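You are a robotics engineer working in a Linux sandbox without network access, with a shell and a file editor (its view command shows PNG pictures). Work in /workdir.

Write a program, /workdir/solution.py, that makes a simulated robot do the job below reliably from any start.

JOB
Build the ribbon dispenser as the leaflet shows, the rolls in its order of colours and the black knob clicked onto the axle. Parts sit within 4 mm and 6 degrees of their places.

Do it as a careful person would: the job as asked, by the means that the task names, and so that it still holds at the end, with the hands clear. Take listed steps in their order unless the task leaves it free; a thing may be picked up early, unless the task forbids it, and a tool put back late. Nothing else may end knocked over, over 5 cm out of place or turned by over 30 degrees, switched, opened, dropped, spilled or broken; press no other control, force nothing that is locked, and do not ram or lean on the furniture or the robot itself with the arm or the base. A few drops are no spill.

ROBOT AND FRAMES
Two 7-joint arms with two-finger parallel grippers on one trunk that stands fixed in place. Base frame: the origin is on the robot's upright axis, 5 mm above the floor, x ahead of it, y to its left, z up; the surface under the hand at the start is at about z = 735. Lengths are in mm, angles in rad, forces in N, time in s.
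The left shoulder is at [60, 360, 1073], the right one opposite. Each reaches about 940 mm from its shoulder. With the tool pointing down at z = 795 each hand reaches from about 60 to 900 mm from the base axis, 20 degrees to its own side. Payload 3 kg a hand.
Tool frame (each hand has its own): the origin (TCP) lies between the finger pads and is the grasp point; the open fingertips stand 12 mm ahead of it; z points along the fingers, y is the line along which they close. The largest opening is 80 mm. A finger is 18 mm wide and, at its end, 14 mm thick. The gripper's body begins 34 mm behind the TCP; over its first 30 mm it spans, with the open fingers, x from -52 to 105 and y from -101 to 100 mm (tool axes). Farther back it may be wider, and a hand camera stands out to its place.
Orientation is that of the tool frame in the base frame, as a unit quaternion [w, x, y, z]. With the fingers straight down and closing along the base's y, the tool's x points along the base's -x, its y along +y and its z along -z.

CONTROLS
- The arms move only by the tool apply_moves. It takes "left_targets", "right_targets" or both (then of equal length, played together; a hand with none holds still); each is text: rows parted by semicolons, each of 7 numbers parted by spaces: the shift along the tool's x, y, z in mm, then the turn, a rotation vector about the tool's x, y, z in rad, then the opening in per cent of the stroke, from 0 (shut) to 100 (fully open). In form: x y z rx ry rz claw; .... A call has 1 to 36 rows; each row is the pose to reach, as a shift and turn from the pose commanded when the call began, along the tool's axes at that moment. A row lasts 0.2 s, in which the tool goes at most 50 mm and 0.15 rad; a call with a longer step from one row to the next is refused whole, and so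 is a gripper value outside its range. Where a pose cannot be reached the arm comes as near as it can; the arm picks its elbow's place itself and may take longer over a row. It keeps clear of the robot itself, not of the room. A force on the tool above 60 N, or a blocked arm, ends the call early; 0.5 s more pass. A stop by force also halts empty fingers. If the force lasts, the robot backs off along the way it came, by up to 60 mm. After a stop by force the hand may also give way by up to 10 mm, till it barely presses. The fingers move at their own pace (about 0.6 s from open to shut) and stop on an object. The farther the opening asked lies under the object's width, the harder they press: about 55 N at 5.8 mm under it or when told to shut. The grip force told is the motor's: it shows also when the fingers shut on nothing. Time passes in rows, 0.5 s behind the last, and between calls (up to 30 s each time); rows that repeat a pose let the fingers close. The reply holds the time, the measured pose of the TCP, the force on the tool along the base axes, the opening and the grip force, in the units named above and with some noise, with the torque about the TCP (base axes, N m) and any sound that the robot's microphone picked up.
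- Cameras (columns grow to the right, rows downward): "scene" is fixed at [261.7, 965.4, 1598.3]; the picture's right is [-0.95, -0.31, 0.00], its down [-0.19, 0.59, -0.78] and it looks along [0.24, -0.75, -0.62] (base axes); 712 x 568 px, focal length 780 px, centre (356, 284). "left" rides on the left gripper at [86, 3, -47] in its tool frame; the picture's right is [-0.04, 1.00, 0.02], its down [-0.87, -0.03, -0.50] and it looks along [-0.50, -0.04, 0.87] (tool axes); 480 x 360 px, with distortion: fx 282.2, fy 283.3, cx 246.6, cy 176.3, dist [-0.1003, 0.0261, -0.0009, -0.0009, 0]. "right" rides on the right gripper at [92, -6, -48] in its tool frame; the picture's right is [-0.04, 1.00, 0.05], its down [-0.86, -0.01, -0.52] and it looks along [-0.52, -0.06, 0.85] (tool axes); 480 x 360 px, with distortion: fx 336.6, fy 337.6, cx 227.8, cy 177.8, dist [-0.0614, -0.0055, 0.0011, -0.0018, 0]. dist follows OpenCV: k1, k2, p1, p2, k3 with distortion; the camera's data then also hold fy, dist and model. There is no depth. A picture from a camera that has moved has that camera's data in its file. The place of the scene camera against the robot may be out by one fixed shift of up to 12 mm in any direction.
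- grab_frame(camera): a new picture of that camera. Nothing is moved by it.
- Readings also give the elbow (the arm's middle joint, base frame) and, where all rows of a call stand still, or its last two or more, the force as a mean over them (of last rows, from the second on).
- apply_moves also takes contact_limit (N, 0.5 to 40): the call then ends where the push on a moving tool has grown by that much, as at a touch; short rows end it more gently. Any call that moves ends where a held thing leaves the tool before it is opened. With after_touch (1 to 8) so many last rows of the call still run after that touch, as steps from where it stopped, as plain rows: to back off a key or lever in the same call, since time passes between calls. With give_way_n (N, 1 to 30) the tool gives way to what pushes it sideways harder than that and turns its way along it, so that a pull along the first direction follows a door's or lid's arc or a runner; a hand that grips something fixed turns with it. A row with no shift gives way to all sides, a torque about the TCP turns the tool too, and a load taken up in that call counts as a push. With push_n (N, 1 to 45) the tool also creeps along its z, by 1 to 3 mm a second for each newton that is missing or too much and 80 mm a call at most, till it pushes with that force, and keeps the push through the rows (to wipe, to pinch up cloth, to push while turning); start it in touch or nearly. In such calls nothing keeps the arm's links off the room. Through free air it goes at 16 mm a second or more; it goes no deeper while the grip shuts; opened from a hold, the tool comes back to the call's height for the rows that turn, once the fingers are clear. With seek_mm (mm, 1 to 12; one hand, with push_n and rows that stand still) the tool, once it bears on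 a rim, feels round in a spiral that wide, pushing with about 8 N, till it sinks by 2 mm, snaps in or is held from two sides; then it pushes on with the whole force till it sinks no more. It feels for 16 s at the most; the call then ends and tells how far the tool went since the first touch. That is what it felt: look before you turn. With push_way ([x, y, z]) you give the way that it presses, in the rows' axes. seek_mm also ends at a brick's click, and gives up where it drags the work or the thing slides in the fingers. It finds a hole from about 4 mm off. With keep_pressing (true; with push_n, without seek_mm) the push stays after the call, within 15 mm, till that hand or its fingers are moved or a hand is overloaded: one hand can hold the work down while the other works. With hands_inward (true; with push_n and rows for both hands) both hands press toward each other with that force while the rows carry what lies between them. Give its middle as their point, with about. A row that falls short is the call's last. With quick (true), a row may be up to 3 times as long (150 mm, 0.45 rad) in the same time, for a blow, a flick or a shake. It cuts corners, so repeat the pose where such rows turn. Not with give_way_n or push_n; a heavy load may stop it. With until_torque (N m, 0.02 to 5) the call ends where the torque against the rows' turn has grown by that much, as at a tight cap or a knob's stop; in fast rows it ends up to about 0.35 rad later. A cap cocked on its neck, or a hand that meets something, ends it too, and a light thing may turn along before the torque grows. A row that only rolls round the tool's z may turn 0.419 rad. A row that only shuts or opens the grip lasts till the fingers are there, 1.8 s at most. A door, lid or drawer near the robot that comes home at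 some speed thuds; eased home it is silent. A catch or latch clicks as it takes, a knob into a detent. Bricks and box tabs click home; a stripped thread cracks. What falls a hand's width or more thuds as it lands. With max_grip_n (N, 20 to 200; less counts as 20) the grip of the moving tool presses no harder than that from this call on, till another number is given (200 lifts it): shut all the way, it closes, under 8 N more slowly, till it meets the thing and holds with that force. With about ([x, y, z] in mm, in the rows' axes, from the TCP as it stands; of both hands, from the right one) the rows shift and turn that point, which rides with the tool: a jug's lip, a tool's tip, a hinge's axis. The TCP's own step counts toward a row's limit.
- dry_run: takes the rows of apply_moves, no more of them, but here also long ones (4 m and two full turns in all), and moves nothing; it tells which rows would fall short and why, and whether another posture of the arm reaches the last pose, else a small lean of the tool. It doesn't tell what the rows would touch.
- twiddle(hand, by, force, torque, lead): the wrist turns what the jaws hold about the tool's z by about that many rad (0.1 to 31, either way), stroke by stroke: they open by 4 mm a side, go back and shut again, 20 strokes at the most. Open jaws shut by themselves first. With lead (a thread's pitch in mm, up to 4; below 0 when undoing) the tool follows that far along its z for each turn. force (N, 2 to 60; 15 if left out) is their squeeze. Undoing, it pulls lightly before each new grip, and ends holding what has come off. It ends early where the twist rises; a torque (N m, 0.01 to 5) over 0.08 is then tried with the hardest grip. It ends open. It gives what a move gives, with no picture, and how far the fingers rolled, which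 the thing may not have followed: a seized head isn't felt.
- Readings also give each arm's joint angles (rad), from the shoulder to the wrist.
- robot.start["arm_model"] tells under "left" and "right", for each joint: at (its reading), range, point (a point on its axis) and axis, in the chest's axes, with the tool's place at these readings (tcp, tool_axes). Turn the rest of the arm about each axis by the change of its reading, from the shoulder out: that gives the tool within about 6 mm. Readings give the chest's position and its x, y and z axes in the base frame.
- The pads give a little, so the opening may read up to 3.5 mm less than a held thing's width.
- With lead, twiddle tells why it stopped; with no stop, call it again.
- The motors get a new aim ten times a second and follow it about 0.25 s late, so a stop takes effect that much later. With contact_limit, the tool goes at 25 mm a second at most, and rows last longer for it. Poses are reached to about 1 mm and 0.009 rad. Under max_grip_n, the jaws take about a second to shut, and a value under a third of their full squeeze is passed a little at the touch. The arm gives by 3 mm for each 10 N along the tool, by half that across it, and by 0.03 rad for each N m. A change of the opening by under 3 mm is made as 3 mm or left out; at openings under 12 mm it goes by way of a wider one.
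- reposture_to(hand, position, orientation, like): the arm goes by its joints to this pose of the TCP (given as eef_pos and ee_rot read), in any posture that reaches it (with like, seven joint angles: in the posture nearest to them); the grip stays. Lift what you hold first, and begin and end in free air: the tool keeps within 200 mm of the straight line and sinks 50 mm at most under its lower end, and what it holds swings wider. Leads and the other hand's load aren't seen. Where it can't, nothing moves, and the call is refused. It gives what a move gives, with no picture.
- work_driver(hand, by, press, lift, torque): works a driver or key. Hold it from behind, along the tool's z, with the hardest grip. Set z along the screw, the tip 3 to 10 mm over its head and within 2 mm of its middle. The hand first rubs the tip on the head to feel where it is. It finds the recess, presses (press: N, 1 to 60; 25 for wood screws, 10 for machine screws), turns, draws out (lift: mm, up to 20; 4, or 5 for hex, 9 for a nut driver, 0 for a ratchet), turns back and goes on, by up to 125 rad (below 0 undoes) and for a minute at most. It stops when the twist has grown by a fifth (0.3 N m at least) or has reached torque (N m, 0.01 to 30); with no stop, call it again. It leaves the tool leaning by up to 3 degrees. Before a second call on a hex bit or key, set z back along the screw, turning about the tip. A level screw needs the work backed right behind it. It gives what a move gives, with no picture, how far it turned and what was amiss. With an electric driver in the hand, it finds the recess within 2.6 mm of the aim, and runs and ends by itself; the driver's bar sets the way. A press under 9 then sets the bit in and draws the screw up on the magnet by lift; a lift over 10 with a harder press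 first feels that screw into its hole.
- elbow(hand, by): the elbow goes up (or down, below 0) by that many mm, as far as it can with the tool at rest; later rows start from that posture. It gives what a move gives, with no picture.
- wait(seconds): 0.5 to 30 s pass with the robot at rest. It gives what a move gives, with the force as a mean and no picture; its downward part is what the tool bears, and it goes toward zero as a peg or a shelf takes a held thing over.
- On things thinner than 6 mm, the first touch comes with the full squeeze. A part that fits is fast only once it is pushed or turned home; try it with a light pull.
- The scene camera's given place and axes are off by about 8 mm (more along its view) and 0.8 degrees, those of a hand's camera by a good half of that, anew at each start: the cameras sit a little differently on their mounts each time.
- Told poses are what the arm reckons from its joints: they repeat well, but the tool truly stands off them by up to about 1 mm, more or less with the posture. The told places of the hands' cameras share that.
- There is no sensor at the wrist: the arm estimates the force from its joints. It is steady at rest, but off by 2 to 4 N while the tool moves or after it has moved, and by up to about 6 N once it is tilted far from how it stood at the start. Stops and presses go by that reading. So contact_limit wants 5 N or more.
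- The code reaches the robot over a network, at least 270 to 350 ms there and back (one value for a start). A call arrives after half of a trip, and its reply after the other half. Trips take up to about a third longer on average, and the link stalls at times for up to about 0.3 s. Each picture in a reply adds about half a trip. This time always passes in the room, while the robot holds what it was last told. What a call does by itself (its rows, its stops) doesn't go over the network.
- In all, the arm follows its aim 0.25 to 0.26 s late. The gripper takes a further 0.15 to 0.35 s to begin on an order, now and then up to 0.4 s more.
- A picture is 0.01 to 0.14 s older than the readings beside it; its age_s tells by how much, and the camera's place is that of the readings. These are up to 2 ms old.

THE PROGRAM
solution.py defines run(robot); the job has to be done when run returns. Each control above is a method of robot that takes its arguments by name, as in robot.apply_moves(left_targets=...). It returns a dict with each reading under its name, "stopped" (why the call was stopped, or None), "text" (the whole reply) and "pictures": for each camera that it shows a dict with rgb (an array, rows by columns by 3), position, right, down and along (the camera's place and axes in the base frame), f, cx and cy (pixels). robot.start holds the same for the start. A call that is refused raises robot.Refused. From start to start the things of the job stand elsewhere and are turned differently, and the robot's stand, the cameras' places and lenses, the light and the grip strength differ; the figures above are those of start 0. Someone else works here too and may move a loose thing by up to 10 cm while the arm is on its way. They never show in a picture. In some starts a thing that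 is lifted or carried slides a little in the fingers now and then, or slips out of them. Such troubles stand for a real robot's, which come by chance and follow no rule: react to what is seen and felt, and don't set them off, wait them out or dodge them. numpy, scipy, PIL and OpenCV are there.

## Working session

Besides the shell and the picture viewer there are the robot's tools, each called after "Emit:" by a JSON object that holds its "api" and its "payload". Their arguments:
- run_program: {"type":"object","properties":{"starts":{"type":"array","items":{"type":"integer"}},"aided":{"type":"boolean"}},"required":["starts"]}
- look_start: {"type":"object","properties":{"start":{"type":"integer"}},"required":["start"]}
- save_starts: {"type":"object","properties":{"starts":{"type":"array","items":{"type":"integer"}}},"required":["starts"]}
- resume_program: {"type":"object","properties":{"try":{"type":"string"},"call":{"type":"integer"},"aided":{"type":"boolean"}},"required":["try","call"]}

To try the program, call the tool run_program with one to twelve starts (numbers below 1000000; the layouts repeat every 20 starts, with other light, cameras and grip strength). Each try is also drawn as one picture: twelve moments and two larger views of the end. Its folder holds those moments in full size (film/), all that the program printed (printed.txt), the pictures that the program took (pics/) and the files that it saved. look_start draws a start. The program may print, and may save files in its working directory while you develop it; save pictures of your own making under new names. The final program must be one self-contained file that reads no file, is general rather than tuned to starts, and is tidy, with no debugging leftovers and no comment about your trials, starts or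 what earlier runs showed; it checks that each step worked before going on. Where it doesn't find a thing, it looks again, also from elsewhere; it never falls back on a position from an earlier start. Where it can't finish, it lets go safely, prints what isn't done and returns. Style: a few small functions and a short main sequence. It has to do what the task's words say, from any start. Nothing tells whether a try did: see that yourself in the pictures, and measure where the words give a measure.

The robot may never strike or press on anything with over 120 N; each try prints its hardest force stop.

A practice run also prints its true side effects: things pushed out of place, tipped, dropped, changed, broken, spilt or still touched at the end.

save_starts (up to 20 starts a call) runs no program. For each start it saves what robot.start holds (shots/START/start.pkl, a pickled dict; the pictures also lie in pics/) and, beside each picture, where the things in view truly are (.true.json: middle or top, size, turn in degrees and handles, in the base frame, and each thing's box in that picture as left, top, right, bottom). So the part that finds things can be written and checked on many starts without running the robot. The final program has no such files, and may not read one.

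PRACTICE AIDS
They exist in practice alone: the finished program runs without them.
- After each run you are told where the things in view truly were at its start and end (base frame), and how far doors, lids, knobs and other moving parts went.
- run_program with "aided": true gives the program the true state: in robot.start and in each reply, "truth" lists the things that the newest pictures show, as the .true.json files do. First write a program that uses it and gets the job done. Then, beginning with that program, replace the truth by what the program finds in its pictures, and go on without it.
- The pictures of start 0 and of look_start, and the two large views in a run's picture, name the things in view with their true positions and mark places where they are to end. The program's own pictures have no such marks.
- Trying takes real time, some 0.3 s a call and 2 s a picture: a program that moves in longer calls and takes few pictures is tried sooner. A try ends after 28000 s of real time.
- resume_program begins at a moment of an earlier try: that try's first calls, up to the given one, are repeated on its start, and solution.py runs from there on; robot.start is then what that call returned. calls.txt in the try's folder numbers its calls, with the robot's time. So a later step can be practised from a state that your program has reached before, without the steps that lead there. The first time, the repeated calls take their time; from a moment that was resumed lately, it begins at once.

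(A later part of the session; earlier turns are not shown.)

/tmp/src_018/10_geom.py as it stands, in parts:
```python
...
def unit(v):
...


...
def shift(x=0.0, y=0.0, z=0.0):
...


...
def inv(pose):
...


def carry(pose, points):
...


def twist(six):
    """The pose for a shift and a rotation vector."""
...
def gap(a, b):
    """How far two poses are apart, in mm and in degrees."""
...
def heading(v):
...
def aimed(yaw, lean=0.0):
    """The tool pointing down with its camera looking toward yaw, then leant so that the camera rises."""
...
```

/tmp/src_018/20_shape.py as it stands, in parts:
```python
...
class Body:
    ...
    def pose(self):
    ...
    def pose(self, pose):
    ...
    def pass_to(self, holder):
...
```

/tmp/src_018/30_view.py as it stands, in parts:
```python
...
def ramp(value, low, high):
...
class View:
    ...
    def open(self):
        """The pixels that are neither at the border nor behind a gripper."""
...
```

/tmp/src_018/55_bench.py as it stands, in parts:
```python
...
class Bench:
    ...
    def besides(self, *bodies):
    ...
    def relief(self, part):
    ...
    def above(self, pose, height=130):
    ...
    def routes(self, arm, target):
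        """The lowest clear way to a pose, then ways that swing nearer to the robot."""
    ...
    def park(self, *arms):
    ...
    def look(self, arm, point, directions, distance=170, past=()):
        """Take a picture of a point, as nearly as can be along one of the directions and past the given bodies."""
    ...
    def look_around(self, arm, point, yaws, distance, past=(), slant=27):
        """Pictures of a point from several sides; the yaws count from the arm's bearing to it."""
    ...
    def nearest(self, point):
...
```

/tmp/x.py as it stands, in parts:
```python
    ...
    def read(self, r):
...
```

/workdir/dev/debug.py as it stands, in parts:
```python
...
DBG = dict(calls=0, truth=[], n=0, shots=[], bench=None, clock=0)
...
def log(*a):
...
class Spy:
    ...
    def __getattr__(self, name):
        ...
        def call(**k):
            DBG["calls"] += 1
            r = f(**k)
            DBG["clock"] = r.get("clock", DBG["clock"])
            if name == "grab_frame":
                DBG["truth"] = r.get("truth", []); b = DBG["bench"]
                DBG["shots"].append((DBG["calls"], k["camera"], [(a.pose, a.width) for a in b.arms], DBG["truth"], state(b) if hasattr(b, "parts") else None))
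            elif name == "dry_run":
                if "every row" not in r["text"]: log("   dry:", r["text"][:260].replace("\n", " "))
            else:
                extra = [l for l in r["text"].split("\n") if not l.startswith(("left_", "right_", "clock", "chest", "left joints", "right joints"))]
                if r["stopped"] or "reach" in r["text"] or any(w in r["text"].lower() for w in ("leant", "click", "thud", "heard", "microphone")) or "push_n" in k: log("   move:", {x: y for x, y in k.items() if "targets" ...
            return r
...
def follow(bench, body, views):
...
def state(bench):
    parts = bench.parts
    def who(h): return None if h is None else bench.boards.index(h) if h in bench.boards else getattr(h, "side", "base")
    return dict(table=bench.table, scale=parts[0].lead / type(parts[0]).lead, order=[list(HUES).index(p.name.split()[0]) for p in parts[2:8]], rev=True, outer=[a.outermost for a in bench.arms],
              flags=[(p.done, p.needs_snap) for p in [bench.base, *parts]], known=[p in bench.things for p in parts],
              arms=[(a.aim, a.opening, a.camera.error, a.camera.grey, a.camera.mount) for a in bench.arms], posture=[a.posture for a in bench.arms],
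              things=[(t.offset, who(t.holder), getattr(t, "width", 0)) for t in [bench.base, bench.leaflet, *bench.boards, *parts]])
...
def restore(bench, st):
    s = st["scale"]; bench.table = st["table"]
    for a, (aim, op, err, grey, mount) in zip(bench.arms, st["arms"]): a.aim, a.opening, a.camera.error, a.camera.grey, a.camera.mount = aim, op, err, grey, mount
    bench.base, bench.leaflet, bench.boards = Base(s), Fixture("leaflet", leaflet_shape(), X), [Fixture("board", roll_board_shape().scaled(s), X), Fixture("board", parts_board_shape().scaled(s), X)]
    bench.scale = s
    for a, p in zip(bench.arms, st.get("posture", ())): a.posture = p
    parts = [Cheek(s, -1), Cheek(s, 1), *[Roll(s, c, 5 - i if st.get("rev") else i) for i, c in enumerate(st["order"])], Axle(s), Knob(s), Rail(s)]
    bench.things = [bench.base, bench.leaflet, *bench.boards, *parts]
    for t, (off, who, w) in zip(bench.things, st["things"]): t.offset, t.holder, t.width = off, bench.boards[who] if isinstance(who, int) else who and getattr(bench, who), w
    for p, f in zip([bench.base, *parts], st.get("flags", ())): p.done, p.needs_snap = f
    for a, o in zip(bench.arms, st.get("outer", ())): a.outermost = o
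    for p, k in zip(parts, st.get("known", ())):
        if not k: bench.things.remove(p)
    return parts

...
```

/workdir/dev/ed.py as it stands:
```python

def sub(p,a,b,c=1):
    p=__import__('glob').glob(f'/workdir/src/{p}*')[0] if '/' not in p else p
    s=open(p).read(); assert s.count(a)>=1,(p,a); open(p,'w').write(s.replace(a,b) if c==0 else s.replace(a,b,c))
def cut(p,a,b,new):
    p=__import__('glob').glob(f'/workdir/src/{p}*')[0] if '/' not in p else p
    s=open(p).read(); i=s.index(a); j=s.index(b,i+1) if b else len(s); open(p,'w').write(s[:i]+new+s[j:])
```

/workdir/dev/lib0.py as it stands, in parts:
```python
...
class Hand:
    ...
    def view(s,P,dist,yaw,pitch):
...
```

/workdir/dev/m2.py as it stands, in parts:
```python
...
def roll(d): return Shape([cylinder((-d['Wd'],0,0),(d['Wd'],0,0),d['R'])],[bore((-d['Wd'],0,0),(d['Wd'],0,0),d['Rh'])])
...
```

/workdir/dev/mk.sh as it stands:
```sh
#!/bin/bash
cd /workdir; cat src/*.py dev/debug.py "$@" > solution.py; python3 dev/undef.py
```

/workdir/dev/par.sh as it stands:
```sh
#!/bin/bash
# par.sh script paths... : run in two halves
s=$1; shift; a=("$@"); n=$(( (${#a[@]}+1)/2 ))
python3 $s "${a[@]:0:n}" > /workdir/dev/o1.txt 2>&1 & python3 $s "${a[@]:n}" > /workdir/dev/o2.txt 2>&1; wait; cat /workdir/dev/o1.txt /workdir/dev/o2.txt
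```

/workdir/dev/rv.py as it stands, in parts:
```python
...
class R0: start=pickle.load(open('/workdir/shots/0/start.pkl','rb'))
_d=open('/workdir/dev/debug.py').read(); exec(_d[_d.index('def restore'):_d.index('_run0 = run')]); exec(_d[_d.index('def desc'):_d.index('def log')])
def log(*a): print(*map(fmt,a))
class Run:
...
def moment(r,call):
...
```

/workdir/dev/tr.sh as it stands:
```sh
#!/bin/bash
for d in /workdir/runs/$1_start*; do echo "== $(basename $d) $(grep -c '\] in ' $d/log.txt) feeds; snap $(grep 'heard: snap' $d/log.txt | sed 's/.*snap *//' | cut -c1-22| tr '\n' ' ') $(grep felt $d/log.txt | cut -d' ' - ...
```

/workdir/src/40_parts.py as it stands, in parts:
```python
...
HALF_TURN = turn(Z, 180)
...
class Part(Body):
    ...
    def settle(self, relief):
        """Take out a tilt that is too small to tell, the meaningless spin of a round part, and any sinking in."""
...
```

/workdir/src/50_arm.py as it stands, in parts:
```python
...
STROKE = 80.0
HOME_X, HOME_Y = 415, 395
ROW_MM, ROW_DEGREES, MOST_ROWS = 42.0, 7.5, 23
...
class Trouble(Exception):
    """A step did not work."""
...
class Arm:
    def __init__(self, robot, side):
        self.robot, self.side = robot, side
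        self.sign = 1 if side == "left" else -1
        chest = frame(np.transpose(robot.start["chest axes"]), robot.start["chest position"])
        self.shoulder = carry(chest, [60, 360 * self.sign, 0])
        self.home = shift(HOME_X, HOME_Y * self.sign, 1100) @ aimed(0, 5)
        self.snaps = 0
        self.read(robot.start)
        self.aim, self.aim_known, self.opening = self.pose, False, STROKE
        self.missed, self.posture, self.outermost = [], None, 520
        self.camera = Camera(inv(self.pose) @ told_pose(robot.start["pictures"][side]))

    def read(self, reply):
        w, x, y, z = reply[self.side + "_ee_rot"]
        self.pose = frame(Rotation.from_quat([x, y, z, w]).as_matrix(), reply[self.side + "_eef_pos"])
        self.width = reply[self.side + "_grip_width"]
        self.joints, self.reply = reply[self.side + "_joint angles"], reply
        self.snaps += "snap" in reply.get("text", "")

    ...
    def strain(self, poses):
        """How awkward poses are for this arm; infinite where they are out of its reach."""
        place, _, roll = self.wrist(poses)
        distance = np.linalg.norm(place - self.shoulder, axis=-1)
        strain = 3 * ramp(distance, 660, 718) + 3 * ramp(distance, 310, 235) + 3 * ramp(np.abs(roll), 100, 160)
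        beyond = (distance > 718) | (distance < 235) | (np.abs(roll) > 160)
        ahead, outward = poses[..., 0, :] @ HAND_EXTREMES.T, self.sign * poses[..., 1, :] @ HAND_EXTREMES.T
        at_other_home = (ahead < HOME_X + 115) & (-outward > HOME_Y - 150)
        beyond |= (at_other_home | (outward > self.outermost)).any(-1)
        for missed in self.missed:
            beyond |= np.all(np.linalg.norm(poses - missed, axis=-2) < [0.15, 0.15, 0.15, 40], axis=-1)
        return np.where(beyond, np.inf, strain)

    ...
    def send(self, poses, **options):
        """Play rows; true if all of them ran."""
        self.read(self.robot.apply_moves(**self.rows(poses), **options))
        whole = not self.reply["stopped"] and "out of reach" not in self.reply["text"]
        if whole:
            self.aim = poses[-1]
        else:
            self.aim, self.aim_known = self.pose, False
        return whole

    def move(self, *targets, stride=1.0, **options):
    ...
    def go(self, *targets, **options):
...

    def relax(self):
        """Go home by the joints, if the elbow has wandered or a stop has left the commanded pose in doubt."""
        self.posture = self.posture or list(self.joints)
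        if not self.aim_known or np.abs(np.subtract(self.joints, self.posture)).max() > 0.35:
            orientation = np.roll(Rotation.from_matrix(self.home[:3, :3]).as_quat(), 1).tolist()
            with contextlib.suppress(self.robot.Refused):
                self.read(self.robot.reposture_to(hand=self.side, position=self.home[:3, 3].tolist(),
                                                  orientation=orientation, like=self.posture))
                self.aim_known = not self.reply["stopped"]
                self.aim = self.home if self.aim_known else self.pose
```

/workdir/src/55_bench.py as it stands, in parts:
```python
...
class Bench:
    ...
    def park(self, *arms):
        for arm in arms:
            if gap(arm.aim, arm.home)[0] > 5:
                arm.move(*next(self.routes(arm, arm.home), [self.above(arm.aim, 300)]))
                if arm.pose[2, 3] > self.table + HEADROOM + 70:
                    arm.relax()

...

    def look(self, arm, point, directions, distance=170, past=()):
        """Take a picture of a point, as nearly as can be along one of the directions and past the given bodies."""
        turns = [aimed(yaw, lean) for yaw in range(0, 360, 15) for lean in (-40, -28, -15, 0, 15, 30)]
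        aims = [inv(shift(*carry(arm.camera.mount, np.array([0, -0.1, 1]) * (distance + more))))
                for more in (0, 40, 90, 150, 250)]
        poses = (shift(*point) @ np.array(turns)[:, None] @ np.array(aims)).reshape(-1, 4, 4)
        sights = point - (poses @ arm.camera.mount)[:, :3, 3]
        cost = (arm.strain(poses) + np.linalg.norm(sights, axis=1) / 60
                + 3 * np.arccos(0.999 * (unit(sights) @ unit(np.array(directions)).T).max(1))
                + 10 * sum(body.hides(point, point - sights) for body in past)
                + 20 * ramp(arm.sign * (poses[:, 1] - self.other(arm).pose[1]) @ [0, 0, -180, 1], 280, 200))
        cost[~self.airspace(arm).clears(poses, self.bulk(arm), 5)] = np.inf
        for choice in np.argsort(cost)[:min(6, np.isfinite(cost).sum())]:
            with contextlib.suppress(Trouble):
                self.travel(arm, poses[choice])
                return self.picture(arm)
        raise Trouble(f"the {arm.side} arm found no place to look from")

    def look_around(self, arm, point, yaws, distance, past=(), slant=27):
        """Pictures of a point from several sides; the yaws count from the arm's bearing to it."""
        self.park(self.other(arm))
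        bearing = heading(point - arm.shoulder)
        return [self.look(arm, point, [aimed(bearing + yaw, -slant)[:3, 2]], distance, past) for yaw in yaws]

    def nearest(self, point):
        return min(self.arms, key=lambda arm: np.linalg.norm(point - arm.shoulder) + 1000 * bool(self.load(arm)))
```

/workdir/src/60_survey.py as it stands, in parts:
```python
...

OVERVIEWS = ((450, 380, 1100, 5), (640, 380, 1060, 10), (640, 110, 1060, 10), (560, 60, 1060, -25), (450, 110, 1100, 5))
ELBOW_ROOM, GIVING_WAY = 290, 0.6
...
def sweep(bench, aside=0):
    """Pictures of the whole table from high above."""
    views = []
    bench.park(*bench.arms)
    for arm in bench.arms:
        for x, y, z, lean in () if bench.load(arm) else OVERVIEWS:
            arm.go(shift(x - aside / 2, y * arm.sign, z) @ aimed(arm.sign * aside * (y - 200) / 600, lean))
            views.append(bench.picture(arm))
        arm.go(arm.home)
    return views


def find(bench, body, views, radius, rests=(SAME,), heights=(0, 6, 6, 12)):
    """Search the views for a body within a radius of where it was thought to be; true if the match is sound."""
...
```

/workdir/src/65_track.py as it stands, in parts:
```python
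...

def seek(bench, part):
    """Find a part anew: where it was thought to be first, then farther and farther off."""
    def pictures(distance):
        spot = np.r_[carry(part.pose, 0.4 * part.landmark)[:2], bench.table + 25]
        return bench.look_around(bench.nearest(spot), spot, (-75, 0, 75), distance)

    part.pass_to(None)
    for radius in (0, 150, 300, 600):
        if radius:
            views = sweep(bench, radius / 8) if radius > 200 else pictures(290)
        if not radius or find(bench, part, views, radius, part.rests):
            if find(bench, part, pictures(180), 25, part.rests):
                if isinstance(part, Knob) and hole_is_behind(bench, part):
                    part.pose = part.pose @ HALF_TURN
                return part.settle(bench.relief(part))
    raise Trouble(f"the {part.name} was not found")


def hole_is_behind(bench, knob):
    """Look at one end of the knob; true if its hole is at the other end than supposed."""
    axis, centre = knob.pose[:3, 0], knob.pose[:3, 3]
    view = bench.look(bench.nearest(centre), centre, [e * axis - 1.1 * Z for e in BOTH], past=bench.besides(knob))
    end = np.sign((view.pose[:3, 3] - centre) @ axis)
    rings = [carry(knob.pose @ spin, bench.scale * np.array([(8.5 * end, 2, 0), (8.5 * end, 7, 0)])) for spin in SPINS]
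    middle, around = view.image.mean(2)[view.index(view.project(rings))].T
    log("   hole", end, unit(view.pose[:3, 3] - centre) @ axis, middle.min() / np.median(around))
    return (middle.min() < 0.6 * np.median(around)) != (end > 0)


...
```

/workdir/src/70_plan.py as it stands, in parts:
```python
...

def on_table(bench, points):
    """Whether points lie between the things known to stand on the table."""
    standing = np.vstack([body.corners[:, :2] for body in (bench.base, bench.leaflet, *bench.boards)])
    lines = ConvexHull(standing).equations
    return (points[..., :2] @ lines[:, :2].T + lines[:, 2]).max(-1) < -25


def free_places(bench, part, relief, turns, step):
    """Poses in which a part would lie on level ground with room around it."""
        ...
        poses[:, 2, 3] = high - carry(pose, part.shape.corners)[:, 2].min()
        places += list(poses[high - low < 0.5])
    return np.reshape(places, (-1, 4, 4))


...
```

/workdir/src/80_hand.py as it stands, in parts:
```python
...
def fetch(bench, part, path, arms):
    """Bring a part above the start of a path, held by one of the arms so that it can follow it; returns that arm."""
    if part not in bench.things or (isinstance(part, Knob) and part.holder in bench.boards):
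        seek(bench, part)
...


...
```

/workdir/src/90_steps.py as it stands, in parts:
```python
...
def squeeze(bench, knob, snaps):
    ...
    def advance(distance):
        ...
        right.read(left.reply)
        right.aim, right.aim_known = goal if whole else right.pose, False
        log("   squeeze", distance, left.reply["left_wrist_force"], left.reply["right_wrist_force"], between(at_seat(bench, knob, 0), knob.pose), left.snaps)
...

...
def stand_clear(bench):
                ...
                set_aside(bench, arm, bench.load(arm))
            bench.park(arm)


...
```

```bash
cd /workdir && cp -r src /tmp/src_019 && cat > /tmp/e.py <<'E'
exec(open('/workdir/dev/ed.py').read())
sub('50','HOME_X, HOME_Y = 415, 395','HOME_X, HOME_Y = 410, 365')
sub('50','''        self.snaps = 0
''','''        self.porch = shift(140, -30 * self.sign) @ self.home
        self.posture = [0.2 * self.sign, -0.6, -0.15 * self.sign, 2.55, -0.1 * self.sign, 1.3, 0.1 * self.sign]
        self.snaps = 0
''')
sub('50','self.missed, self.posture, self.outermost = [], None, 520','self.missed, self.outermost = [], 480')
sub('50','''        self.width = reply[self.side + "_grip_width"]
        self.joints, self.reply = reply[self.side + "_joint angles"], reply
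''','''        self.width, self.reply = reply[self.side + "_grip_width"], reply
''')
sub('50','''(outward > self.outermost)).any(-1)''','''(outward > self.outermost)).any(-1)
        beyond |= self.sign * place[..., 1] + 100 > self.outermost''')
cut('50','    def relax(self):',None,'''    def go_home(self):
        """Go home by the joints, which also takes a wandered elbow back in, away from the wall."""
        orientation = np.roll(Rotation.from_matrix(self.home[:3, :3]).as_quat(), 1).tolist()
        with contextlib.suppress(self.robot.Refused):
            self.read(self.robot.reposture_to(hand=self.side, position=self.home[:3, 3].tolist(),
                                              orientation=orientation, like=self.posture))
            self.aim = self.pose if self.reply["stopped"] else self.home


''')
cut('50','        if whole:\n','        return whole','        self.aim = poses[-1] if whole else self.pose\n')
sub('50','self.aim, self.aim_known, self.opening = self.pose, False, STROKE','self.aim, self.opening = self.pose, STROKE')
sub('90','right.aim, right.aim_known = goal if whole else right.pose, False','right.aim = goal if whole else right.pose')
sub('55','''                arm.move(*next(self.routes(arm, arm.home), [self.above(arm.aim, 300)]))''','''                ways = itertools.chain(self.routes(arm, arm.porch), self.routes(arm, arm.home))
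                arm.move(*next(ways, [self.above(arm.aim, 300)]))''')
sub('55','arm.relax()','arm.go_home()')
sub('55','''distance=170, past=()):
        """Take a picture of a point, as nearly as can be along one of the directions and past the given bodies."""''','''distance=170, past=(), unlike=()):
        """Take a picture of a point: as nearly as can be along one of the directions, past some bodies, unlike others."""''')
sub('55','''                + 10 * sum(body.hides''','''                + 2 * sum(ramp(unit(sights) @ unit(direction), 0.92, 1) for direction in unlike)
                + 10 * sum(body.hides''')
cut('55','''        bearing = heading(point - arm.shoulder)''','    def nearest','''        bearing, views = heading(point - arm.shoulder), []
        for yaw in yaws:
            unlike = [point - view.pose[:3, 3] for view in views] + [-Z] * (slant > 20)
            views.append(self.look(arm, point, [aimed(bearing + yaw, -slant)[:3, 2]], distance, past, unlike))
        return views

''')
sub('60','((450, 380, 1100, 5), (640, 380, 1060, 10)','((450, 365, 1100, 5), (640, 365, 1060, 10)')
sub('60','        arm.go(arm.home)\n','        bench.park(arm)\n')
cut('65','def seek','def hole_is_behind','''def seek(bench, part):
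    """Look closely at a part: where it was thought to be first, then farther and farther off."""
    def found_from(distance, radius):
        spot = np.r_[carry(part.pose, 0.4 * part.landmark)[:2], bench.table + 25]
        views = bench.look_around(bench.nearest(spot), spot, (-75, 0, 75), distance, bench.besides(part))
        for board in bench.boards:
            if np.linalg.norm(board.pose[:3, 3] - spot) < 200:
                follow(bench, board, views)
        return find(bench, part, views, radius, part.rests)

    part.pass_to(None)
    if not found_from(180, 25):
        for radius in (0, 300, 600):
            if (not radius or find(bench, part, sweep(bench, radius / 8), radius, part.rests)) and found_from(290, 150):
                break
        else:
            raise Trouble(f"the {part.name} was not found")
        found_from(180, 25)
    if isinstance(part, Knob) and hole_is_behind(bench, part):
        part.pose = part.pose @ HALF_TURN
    part.settle(bench.relief(part))


''')
sub('80','if part not in bench.things or (isinstance(part, Knob) and part.holder in bench.boards):','if part.holder in bench.boards:')
sub('70','''def on_table(bench, points):''','''def on_table(bench, points, margin=25):''')
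sub('70','.max(-1) < -25','.max(-1) < -margin')
sub('70','''        places += list(poses[high - low < 0.5])''','''        within = on_table(bench, grid[:, None] + carry(pose, flat[::3]), 0).all(1)
        places += list(poses[within & (high - low < 0.5)])''')
sub('/workdir/dev/debug.py',' posture=[a.posture for a in bench.arms],','')
sub('/workdir/dev/debug.py','''    for a, p in zip(bench.arms, st.get("posture", ())): a.posture = p
''','')
sub('/workdir/dev/debug.py','''                extra = [l''','''                if r.get("right_elbow", [0, 0])[1] < min(-400, 100 - DBG["bench"].right.outermost): log("   ELBOW", r["right_elbow"], r["right_eef_pos"], r["right_joint angles"], DBG["bench"].right.outermost)
                extra = [l''')
sub('/workdir/dev/debug.py','''            r = f(**k)
''','''            try: r = f(**k)
            except self.Refused as e: log("   REFUSED", name, str(e)[:150]); raise
''')
sub('/workdir/dev/tr.sh','TROUBLE|','TROUBLE|REFUSED|')
E
python3 /tmp/e.py && dev/mk.sh; grep -n "slant\b" src/55*; python3 - <<'E'
exec(open('/workdir/dev/common.py').read())
print(aimed(0,-27)[:3,2], aimed(0,0)[:3,:3]@[-.5,0,.87])
E
```

```text
1911 lines
150:    def look_around(self, arm, point, yaws, distance, past=(), slant=27):
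155:            unlike = [point - view.pose[:3, 3] for view in views] + [-Z] * (slant > 20)
156:            views.append(self.look(arm, point, [aimed(bearing + yaw, -slant)[:3, 2]], distance, past, unlike))
[ 0.45  0.   -0.89] [ 0.5   0.   -0.87]
```

```bash
cd /workdir && cat > dev/t9.py <<'E'
exec(open('/workdir/dev/rv.py').read())
import re
def log(*a): pass
if os.environ.get('PATCH'): exec(open(os.environ['PATCH']).read())
rng=np.random.default_rng(1)
for name in sys.argv[1:]:
    r=Run(name); seen=collections.Counter()
    for l in open(r.dir+'/log.txt'):
        m=re.match(r'\[(\d+) \d+s\] grip (.*) s([\d.]+) e\[(.*?)\] \[(.*?)\] (\d) ',l)
        if not m: continue
        c,n=int(m[1]),int(m[6]); kind=m[2].split()[-1]
        if np.abs(np.float32(m[5].split())).max()>1 or np.abs(np.float32(m[4].split())).max()>1.6 or kind=='base': continue
        seen[kind,n]+=1
        if seen[kind,n]>3: continue
        b,parts=moment(r,c); p,=[p for p in parts if p.name==m[2]]
        cs=[s[0] for s in r.shots if s[0]<=c][-n:]; vs=r.views(cs[0],c); true=p.pose; out=[]
        for k in range(4):
            six=np.array([rng.normal(0,3),0,rng.normal(0,4),0,rng.normal(0,.14),0])*(k>0)
            p.pose=p.holder.pose@twist(six)@inv(p.holder.pose)@true; before=p.pose
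            ok=follow(b,p,vs); e=gap(true,p.pose); mv=max(gap(before,p.pose))
            out.append(('ok' if e[0]<2 and e[1]<3 else 'flag' if not ok else 'WRONG' if mv>1.5 else 'MISS')+(f'({e[0]:.0f},{e[1]:.0f})' if not(e[0]<2 and e[1]<3) else ''))
        print(name,c,kind,n,*out,flush=True)
E
(nohup dev/par.sh dev/t9.py 019_start{1,2,5,8,9,19} 018_start{0,3,6,7} > /tmp/t9.txt 2>&1 &)
```

```text
(no output)
```

Emit:
{"api": "run_program", "payload": {"starts": [1,19,10,11,12,5], "aided": true}}

```text
start 1: the program ran to its end; ended at 1409 s after 693 calls; force stops 0; side effects: none; picture: runs/021_start1/film.png
truly, at the start (base frame, mm): ribbon dispenser base middle [622.0, -62.0, 745.0], turned -94.0 degrees; ribbon roll middle [572.0, 289.0, 762.0], turned -6.0 degrees; ribbon roll middle [673.0, 205.0, 762.0], turned -6.0 degrees; ribbon roll middle [678.0, 254.0, 762.0], turned -6.0 degrees; ribbon roll middle [568.0, 240.0, 762.0], turned -6.0 degrees; ribbon roll middle [668.0, 156.0, 762.0], turned -6.0 degrees; ribbon roll middle [563.0, 191.0, 762.0], turned -6.0 degrees; wooden cheek middle [713.0, -307.0, 776.0], turned 116.0 degrees; wooden cheek middle [749.0, -354.0, 776.0], turned 116.0 degrees; steel axle middle [639.0, -359.0, 748.0], turned -176.0 degrees; wooden rail middle [570.0, -438.0, 747.0], turned 115.0 degrees; black end knob middle [584.0, -241.0, 739.0], turned -9.0 degrees; parts board middle [618.0, 223.0, 743.0], turned -96.0 degrees; parts board middle [665.0, -363.0, 741.0], turned -64.0 degrees; yellow t-shirt middle [813.0, 553.0, 763.0], its own corners (two of the hem, then the upper outer ends) [[891.0, 563.0, 733.0], [820.0, 550.0, 732.0], [756.0, 647.0, 732.0], [873.0, 480.0, 732.0]],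 the middle of its top edge [727.0, 569.0, 736.0], 20% lying open
truly, at the end (base frame, mm): ribbon dispenser base middle [606.0, -35.0, 745.0], turned -90.0 degrees; ribbon roll middle [613.0, 27.0, 766.0], turned -180.0 degrees; ribbon roll middle [613.0, 2.0, 766.0], turned 0.0 degrees; ribbon roll middle [613.0, -23.0, 766.0], turned -180.0 degrees; ribbon roll middle [613.0, -47.0, 766.0], turned -180.0 degrees; ribbon roll middle [613.0, -71.0, 766.0], turned -180.0 degrees; ribbon roll middle [613.0, -96.0, 766.0], turned -180.0 degrees; wooden cheek middle [613.0, 46.0, 780.0], turned 90.0 degrees; wooden cheek middle [614.0, -115.0, 780.0], turned 90.0 degrees; steel axle middle [614.0, -36.0, 765.0], turned -180.0 degrees; wooden rail middle [613.0, -33.0, 814.0], turned 90.0 degrees; black end knob middle [613.0, 60.0, 765.0], turned 0.0 degrees; parts board middle [617.0, 223.0, 743.0], turned -96.0 degrees; parts board middle [665.0, -363.0, 741.0], turned -64.0 degrees
The ribbon dispenser is built.

start 19: the program ran to its end; ended at 1165 s after 565 calls; force stops 0; side effects: none; picture: runs/021_start19/film.png
truly, at the start (base frame, mm): ribbon dispenser base middle [756.0, 185.0, 760.0], turned -131.0 degrees; ribbon roll middle [796.0, 427.0, 777.0], turned -18.0 degrees; ribbon roll middle [686.0, 498.0, 777.0], turned -5.0 degrees; ribbon roll middle [798.0, 378.0, 777.0], turned -83.0 degrees; ribbon roll middle [687.0, 449.0, 777.0], turned 75.0 degrees; ribbon roll middle [795.0, 476.0, 777.0], turned 67.0 degrees; ribbon roll middle [688.0, 400.0, 777.0], turned 1.0 degrees; wooden cheek middle [892.0, -114.0, 791.0], turned 100.0 degrees; wooden cheek middle [899.0, -166.0, 791.0], turned 106.0 degrees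; steel axle middle [789.0, -155.0, 762.0], turned -21.0 degrees; wooden rail middle [712.0, -177.0, 763.0], turned -113.0 degrees; black end knob middle [934.0, -210.0, 759.0], turned 44.0 degrees; parts board middle [814.0, -161.0, 755.0], turned -74.0 degrees
truly, at the end (base frame, mm): ribbon dispenser base middle [687.0, 82.0, 760.0], turned -85.0 degrees; ribbon roll middle [689.0, 144.0, 781.0], turned -175.0 degrees; ribbon roll middle [691.0, 119.0, 781.0], turned -175.0 degrees; ribbon roll middle [693.0, 95.0, 781.0], turned -175.0 degrees; ribbon roll middle [695.0, 71.0, 781.0], turned 149.0 degrees; ribbon roll middle [697.0, 46.0, 781.0], turned 5.0 degrees; ribbon roll middle [700.0, 22.0, 781.0], turned -175.0 degrees; wooden cheek middle [686.0, 163.0, 794.0], turned 95.0 degrees; wooden cheek middle [701.0, 2.0, 794.0], turned 95.0 degrees; steel axle middle [789.0, -155.0, 762.0], turned -21.0 degrees; wooden rail middle [712.0, -177.0, 763.0], turned -113.0 degrees; black end knob middle [934.0, -210.0, 759.0], turned 44.0 degrees
Not finished, as no way was found to take the axle. Not in place: axle, knob, rail.

start 10: the program ran to its end; ended at 1322 s after 647 calls; force stops 0; side effects: none; picture: runs/021_start10/film.png
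truly, at the start (base frame, mm): ribbon dispenser base middle [675.0, -32.0, 749.0], turned 105.0 degrees; ribbon roll middle [796.0, 224.0, 766.0], turned 58.0 degrees; ribbon roll middle [789.0, 274.0, 766.0], turned 50.0 degrees; ribbon roll middle [675.0, 284.0, 766.0], turned 9.0 degrees; ribbon roll middle [682.0, 234.0, 766.0], turned 12.0 degrees; ribbon roll middle [803.0, 174.0, 766.0], turned -73.0 degrees; ribbon roll middle [689.0, 183.0, 766.0], turned 48.0 degrees; wooden cheek middle [757.0, -335.0, 780.0], turned 87.0 degrees; wooden cheek middle [753.0, -413.0, 780.0], turned 87.0 degrees; steel axle middle [651.0, -381.0, 752.0], turned 177.0 degrees; wooden rail middle [598.0, -473.0, 750.0], turned 86.0 degrees; black end knob middle [785.0, -290.0, 748.0], turned -9.0 degrees; parts board middle [672.0, -379.0, 744.0], turned -93.0 degrees; parts board middle [737.0, 228.0, 747.0], turned -82.0 degrees
truly, at the end (base frame, mm): ribbon dispenser base middle [628.0, -54.0, 749.0], turned -105.0 degrees; ribbon roll middle [652.0, 6.0, 770.0], turned -15.0 degrees; ribbon roll middle [645.0, -20.0, 770.0], turned -15.0 degrees; ribbon roll middle [638.0, -44.0, 770.0], turned 165.0 degrees; ribbon roll middle [632.0, -69.0, 770.0], turned -15.0 degrees; ribbon roll middle [625.0, -93.0, 770.0], turned -15.0 degrees; ribbon roll middle [619.0, -118.0, 770.0], turned -15.0 degrees; wooden cheek middle [614.0, -137.0, 784.0], turned 75.0 degrees; wooden cheek middle [657.0, 24.0, 784.0], turned 75.0 degrees; steel axle middle [635.0, -57.0, 769.0], turned 165.0 degrees; wooden rail middle [636.0, -56.0, 820.0], turned 75.0 degrees; black end knob middle [660.0, 39.0, 769.0], turned 165.0 degrees; parts board middle [671.0, -379.0, 744.0], turned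 -93.0 degrees
The ribbon dispenser is built.

start 11: the program ran to its end; ended at 1751 s after 838 calls; force stops 0; side effects: none; picture: runs/021_start11/film.png
truly, at the start (base frame, mm): ribbon dispenser base middle [756.0, -157.0, 760.0], turned -147.0 degrees; ribbon roll middle [783.0, 93.0, 778.0], turned -22.0 degrees; ribbon roll middle [679.0, 177.0, 778.0], turned 166.0 degrees; ribbon roll middle [791.0, 193.0, 778.0], turned -7.0 degrees; ribbon roll middle [787.0, 143.0, 778.0], turned -7.0 degrees; ribbon roll middle [675.0, 127.0, 778.0], turned 5.0 degrees; ribbon roll middle [683.0, 227.0, 778.0], turned -132.0 degrees; wooden cheek middle [807.0, -415.0, 792.0], turned 99.0 degrees; wooden cheek middle [813.0, -468.0, 792.0], turned 88.0 degrees; steel axle middle [712.0, -438.0, 764.0], turned 178.0 degrees; wooden rail middle [606.0, -471.0, 763.0], turned 75.0 degrees; black end knob middle [832.0, -518.0, 760.0], turned 48.0 degrees; parts board middle [732.0, -436.0, 755.0], turned -92.0 degrees; parts board middle [731.0, 161.0, 758.0], turned -95.0 degrees
truly, at the end (base frame, mm): ribbon dispenser base middle [656.0, -87.0, 760.0], turned -86.0 degrees; ribbon roll middle [660.0, -24.0, 781.0], turned 4.0 degrees; ribbon roll middle [662.0, -49.0, 781.0], turned 4.0 degrees; ribbon roll middle [663.0, -75.0, 781.0], turned 4.0 degrees; ribbon roll middle [665.0, -98.0, 781.0], turned -176.0 degrees; ribbon roll middle [667.0, -124.0, 781.0], turned 4.0 degrees; ribbon roll middle [668.0, -150.0, 781.0], turned 4.0 degrees; wooden cheek middle [658.0, -4.0, 795.0], turned 94.0 degrees; wooden cheek middle [670.0, -168.0, 795.0], turned 94.0 degrees; steel axle middle [663.0, -88.0, 780.0], turned -176.0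 degrees; wooden rail middle [665.0, -86.0, 831.0], turned 94.0 degrees; black end knob middle [656.0, 10.0, 780.0], turned -176.0 degrees
The ribbon dispenser is built.

start 12: the program ran to its end; ended at 1437 s after 679 calls; force stops 0; side effects: none; picture: runs/021_start12/film.png
truly, at the start (base frame, mm): ribbon dispenser base middle [572.0, -11.0, 747.0], turned 168.0 degrees; ribbon roll middle [577.0, 374.0, 764.0], turned 59.0 degrees; ribbon roll middle [557.0, 278.0, 764.0], turned -6.0 degrees; ribbon roll middle [567.0, 326.0, 764.0], turned 166.0 degrees; ribbon roll middle [668.0, 281.0, 764.0], turned -114.0 degrees; ribbon roll middle [656.0, 205.0, 762.0], turned -13.0 degrees; ribbon roll middle [678.0, 329.0, 764.0], turned -66.0 degrees; wooden cheek middle [711.0, -288.0, 778.0], turned 87.0 degrees; wooden cheek middle [707.0, -364.0, 778.0], turned 87.0 degrees; steel axle middle [608.0, -344.0, 749.0], turned -142.0 degrees; wooden rail middle [499.0, -279.0, 748.0], turned 100.0 degrees; black end knob middle [748.0, -172.0, 741.0], turned -34.0 degrees; parts board middle [615.0, 304.0, 745.0], turned -101.0 degrees; parts board middle [628.0, -331.0, 742.0], turned -93.0 degrees
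truly, at the end (base frame, mm): ribbon dispenser base middle [606.0, -7.0, 747.0], turned -91.0 degrees; ribbon roll middle [614.0, 53.0, 768.0], turned -1.0 degrees; ribbon roll middle [614.0, 29.0, 767.0], turned -1.0 degrees; ribbon roll middle [614.0, 5.0, 768.0], turned -1.0 degrees; ribbon roll middle [613.0, -20.0, 768.0], turned -1.0 degrees; ribbon roll middle [613.0, -44.0, 767.0], turned 179.0 degrees; ribbon roll middle [613.0, -69.0, 767.0], turned -1.0 degrees; wooden cheek middle [614.0, 73.0, 782.0], turned -91.0 degrees; wooden cheek middle [613.0, -87.0, 782.0], turned 89.0 degrees; steel axle middle [614.0, -8.0, 767.0], turned 179.0 degrees; wooden rail middle [614.0, -7.0, 816.0], turned 89.0 degrees; black end knob middle [615.0, 88.0, 767.0], turned -1.0 degrees; parts board middle [615.0, 304.0, 745.0], turned -101.0 degrees; parts board middle [628.0, -331.0, 742.0], turned -93.0 degrees
The ribbon dispenser is built.

start 5: the program ran to its end; ended at 1556 s after 763 calls; force stops 0; side effects: none; picture: runs/021_start5/film.png
truly, at the start (base frame, mm): ribbon dispenser base middle [599.0, 157.0, 753.0], turned -142.0 degrees; ribbon roll middle [650.0, 361.0, 770.0], turned 7.0 degrees; ribbon roll middle [532.0, 420.0, 770.0], turned 7.0 degrees; ribbon roll middle [538.0, 371.0, 770.0], turned 7.0 degrees; ribbon roll middle [637.0, 459.0, 770.0], turned 7.0 degrees; ribbon roll middle [525.0, 470.0, 770.0], turned 7.0 degrees; ribbon roll middle [644.0, 410.0, 770.0], turned 7.0 degrees; wooden cheek middle [704.0, -226.0, 784.0], turned 85.0 degrees; wooden cheek middle [723.0, -279.0, 784.0], turned 92.0 degrees; steel axle middle [615.0, -251.0, 755.0], turned -136.0 degrees; wooden rail middle [508.0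, -119.0, 752.0], turned 83.0 degrees; black end knob middle [711.0, -177.0, 753.0], turned 59.0 degrees; parts board middle [585.0, 415.0, 751.0], turned -83.0 degrees
truly, at the end (base frame, mm): ribbon dispenser base middle [614.0, 99.0, 753.0], turned -71.0 degrees; ribbon roll middle [601.0, 159.0, 773.0], turned -161.0 degrees; ribbon roll middle [609.0, 136.0, 774.0], turned 19.0 degrees; ribbon roll middle [617.0, 112.0, 774.0], turned -161.0 degrees; ribbon roll middle [625.0, 89.0, 773.0], turned 19.0 degrees; ribbon roll middle [634.0, 65.0, 774.0], turned 19.0 degrees; ribbon roll middle [642.0, 42.0, 774.0], turned 19.0 degrees; wooden cheek middle [593.0, 178.0, 788.0], turned 109.0 degrees; wooden cheek middle [648.0, 25.0, 788.0], turned 109.0 degrees; steel axle middle [622.0, 100.0, 773.0], turned -161.0 degrees; wooden rail middle [621.0, 102.0, 823.0], turned 110.0 degrees; parts board middle [582.0, 415.0, 751.0], turned -82.0 degrees; parts board middle [641.0, -252.0, 748.0], turned -88.0 degrees
The ribbon dispenser is built.
```

```bash
cd /workdir; wc -l src/*.py; cat /tmp/t9.txt | tail -60; ls runs* -d 2>/dev/null | head; ls
```

```text
   71 src/10_geom.py
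  158 src/20_shape.py
  104 src/25_kit.py
  159 src/30_view.py
  166 src/35_fit.py
  137 src/40_parts.py
  129 src/50_arm.py
  162 src/55_bench.py
  138 src/60_survey.py
  106 src/65_track.py
  138 src/70_plan.py
  145 src/80_hand.py
  200 src/90_steps.py
 1813 total
019_start9 324 roll 1 ok ok ok MISS(8,9)
019_start9 375 axle 1 ok MISS(2,2) WRONG(32,20) MISS(4,1)
019_start9 398 axle 1 ok MISS(11,5) flag(34,18) MISS(18,11)
019_start9 407 axle 3 ok WRONG(3,2) ok ok
019_start9 531 rail 1 ok MISS(3,9) WRONG(30,27) WRONG(24,4)
019_start9 536 rail 2 ok ok ok ok
019_start19 146 cheek 1 ok MISS(4,4) ok MISS(2,4)
019_start19 151 cheek 2 ok ok MISS(2,0) ok
019_start19 179 cheek 1 ok ok MISS(7,3) WRONG(23,20)
019_start19 184 cheek 2 ok ok MISS(3,1) ok
019_start19 210 roll 1 ok WRONG(2,3) WRONG(2,3) WRONG(2,4)
019_start19 304 roll 1 ok WRONG(5,2) WRONG(5,2) WRONG(5,2)
019_start19 330 roll 1 ok MISS(2,12) MISS(2,6) WRONG(6,18)
019_start19 439 axle 1 ok WRONG(59,5) MISS(3,1) WRONG(97,31)
019_start19 466 axle 1 ok WRONG(27,24) WRONG(37,34) MISS(2,12)
019_start19 500 axle 3 ok ok ok ok
018_start0 140 cheek 1 ok MISS(10,8) MISS(7,7) MISS(1,4)
018_start0 145 cheek 2 ok WRONG(6,0) WRONG(13,1) WRONG(13,2)
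018_start0 196 cheek 1 ok MISS(2,9) MISS(3,8) MISS(3,13)
018_start0 201 cheek 2 ok WRONG(4,0) WRONG(4,0) MISS(8,2)
018_start0 227 roll 1 ok ok WRONG(9,26) MISS(4,11)
018_start0 229 roll 1 ok ok ok WRONG(12,26)
018_start0 256 roll 1 ok ok ok ok
018_start0 475 axle 1 ok MISS(9,2) MISS(6,2) MISS(16,9)
018_start0 483 axle 3 ok WRONG(3,3) ok WRONG(3,2)
018_start0 670 rail 2 ok ok ok ok
018_start3 138 cheek 1 ok MISS(10,5) MISS(6,3) ok
018_start3 143 cheek 2 ok ok ok ok
018_start3 177 cheek 1 ok ok ok ok
018_start3 182 cheek 2 ok ok ok ok
018_start3 237 cheek 1 ok ok ok ok
018_start3 242 cheek 2 ok ok ok ok
018_start3 328 roll 1 ok ok ok ok
018_start3 330 roll 1 ok ok ok ok
018_start3 353 roll 1 ok WRONG(3,1) WRONG(3,1) ok
018_start3 430 axle 1 ok MISS(5,3) WRONG(41,1) WRONG(55,6)
018_start3 548 axle 1 ok MISS(17,10) flag(5,4) flag(15,13)
018_start3 556 axle 3 ok ok WRONG(3,2) WRONG(3,2)
018_start3 679 rail 1 ok WRONG(56,48) WRONG(11,3) WRONG(16,4)
018_start3 684 rail 2 ok MISS(6,4) MISS(8,13) MISS(4,3)
018_start6 162 cheek 1 ok MISS(5,3) MISS(4,7) MISS(4,1)
018_start6 167 cheek 2 ok ok ok ok
018_start6 196 cheek 1 ok MISS(3,1) ok ok
018_start6 201 cheek 2 ok ok ok ok
018_start6 227 roll 1 ok WRONG(17,29) WRONG(1,3) ok
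018_start6 229 roll 1 ok ok MISS(2,1) ok
018_start6 256 roll 1 ok WRONG(1,8) ok WRONG(3,5)
018_start6 386 axle 1 ok WRONG(3,1) WRONG(3,1) WRONG(3,1)
018_start6 394 axle 3 ok ok ok ok
018_start6 511 rail 1 ok WRONG(13,20) WRONG(17,20) WRONG(43,22)
018_start6 516 rail 2 ok ok ok WRONG(5,1)
018_start7 141 cheek 1 ok WRONG(25,5) MISS(5,1) MISS(5,4)
018_start7 146 cheek 2 ok WRONG(12,1) ok ok
018_start7 173 cheek 1 ok WRONG(2,5) WRONG(2,5) ok
018_start7 178 cheek 2 ok ok ok ok
018_start7 204 roll 1 ok WRONG(25,30) WRONG(26,30) WRONG(15,28)
018_start7 206 roll 1 ok MISS(2,15) WRONG(24,29) WRONG(19,29)
018_start7 230 roll 1 ok ok ok ok
018_start7 421 axle 1 ok MISS(9,2) WRONG(43,10) MISS(8,7)
018_start7 430 axle 3 ok ok ok ok
runs
dev
pics
runs
shots
solution.py
src
start0
```

```bash
cd /workdir; cat dev/tr.sh; dev/tr.sh 021 | cut -c1-220 | head -80
```

```text
#!/bin/bash
for d in /workdir/runs/$1_start*; do echo "== $(basename $d) $(grep -c '\] in ' $d/log.txt) feeds; snap $(grep 'heard: snap' $d/log.txt | sed 's/.*snap *//' | cut -c1-22| tr '\n' ' ') $(grep felt $d/log.txt | cut -d' ' -f3-)"; grep -E "TROUBLE|REFUSED|CRASH|leant|thud|nudge|left the tool|passed its" $d/log.txt | cut -c1-${2:-150}; done
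== 021_start1 12 feeds; snap l[-1.   36.7  -0.3  -0  felt 0.62
== 021_start10 12 feeds; snap l[ 7.4  37.6   0.6   0  felt 0.29
== 021_start11 12 feeds; snap l[-6.1  34.    3.3   0  felt 0.29
[123 287s]    move: {} stopped in row 5 (right hand): the held thing left the tool; =measured r[ 2.1   0.9  -2.3  -0.21  0.12 -0.2 ][ 760. -164.  801.
[125 288s]    move: {} stopped in row 1 (right hand): the held thing left the tool; =measured r[ 0.8   2.5  -0.6  -0.25 -0.08 -0.18][ 760. -164.  811.
[125 288s] TROUBLE the right arm did not get to its aim
[519 1106s] TROUBLE the axle has slid in the fingers
[549 1173s] TROUBLE the axle has slid in the fingers
[768 1615s]    move: {} stopped in row 4 (right hand): the held thing left the tool; =measured r[-0.9  -0.2   2.6  -0.01 -0.13 -0.01][ 595. -507.  906
[768 1615s] TROUBLE the right arm did not get to its aim
== 021_start12 12 feeds; snap | stops so far: 1 l[-0  felt 0.67
[453 970s]    move: {} the right forearm leant on something, up to 19 N | stops so far: 1 | stopped in row 10 (right hand): the arm was blocked (forea
[453 970s] TROUBLE the right arm did not get to its aim
[454 972s]    move: {} the right forearm leant on something, up to 5 N | stops so far: 1 l[-0.4   0.5   0.8  -0.12  0.14  0.05][ 410.  365. 1100.]
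== 021_start19 8 feeds; snap  felt 0.64
[454 958s] TROUBLE no way was found to take the axle
[483 1019s] TROUBLE no way was found to take the axle
[534 1107s] TROUBLE no way was found to take the axle
[561 1159s] TROUBLE no way was found to take the axle
== 021_start5 12 feeds; snap l[-15.2   35.7    3.3   felt 0.66
[470 966s] TROUBLE the axle has slid in the fingers
[515 1066s] TROUBLE the base is not where it was seen
```

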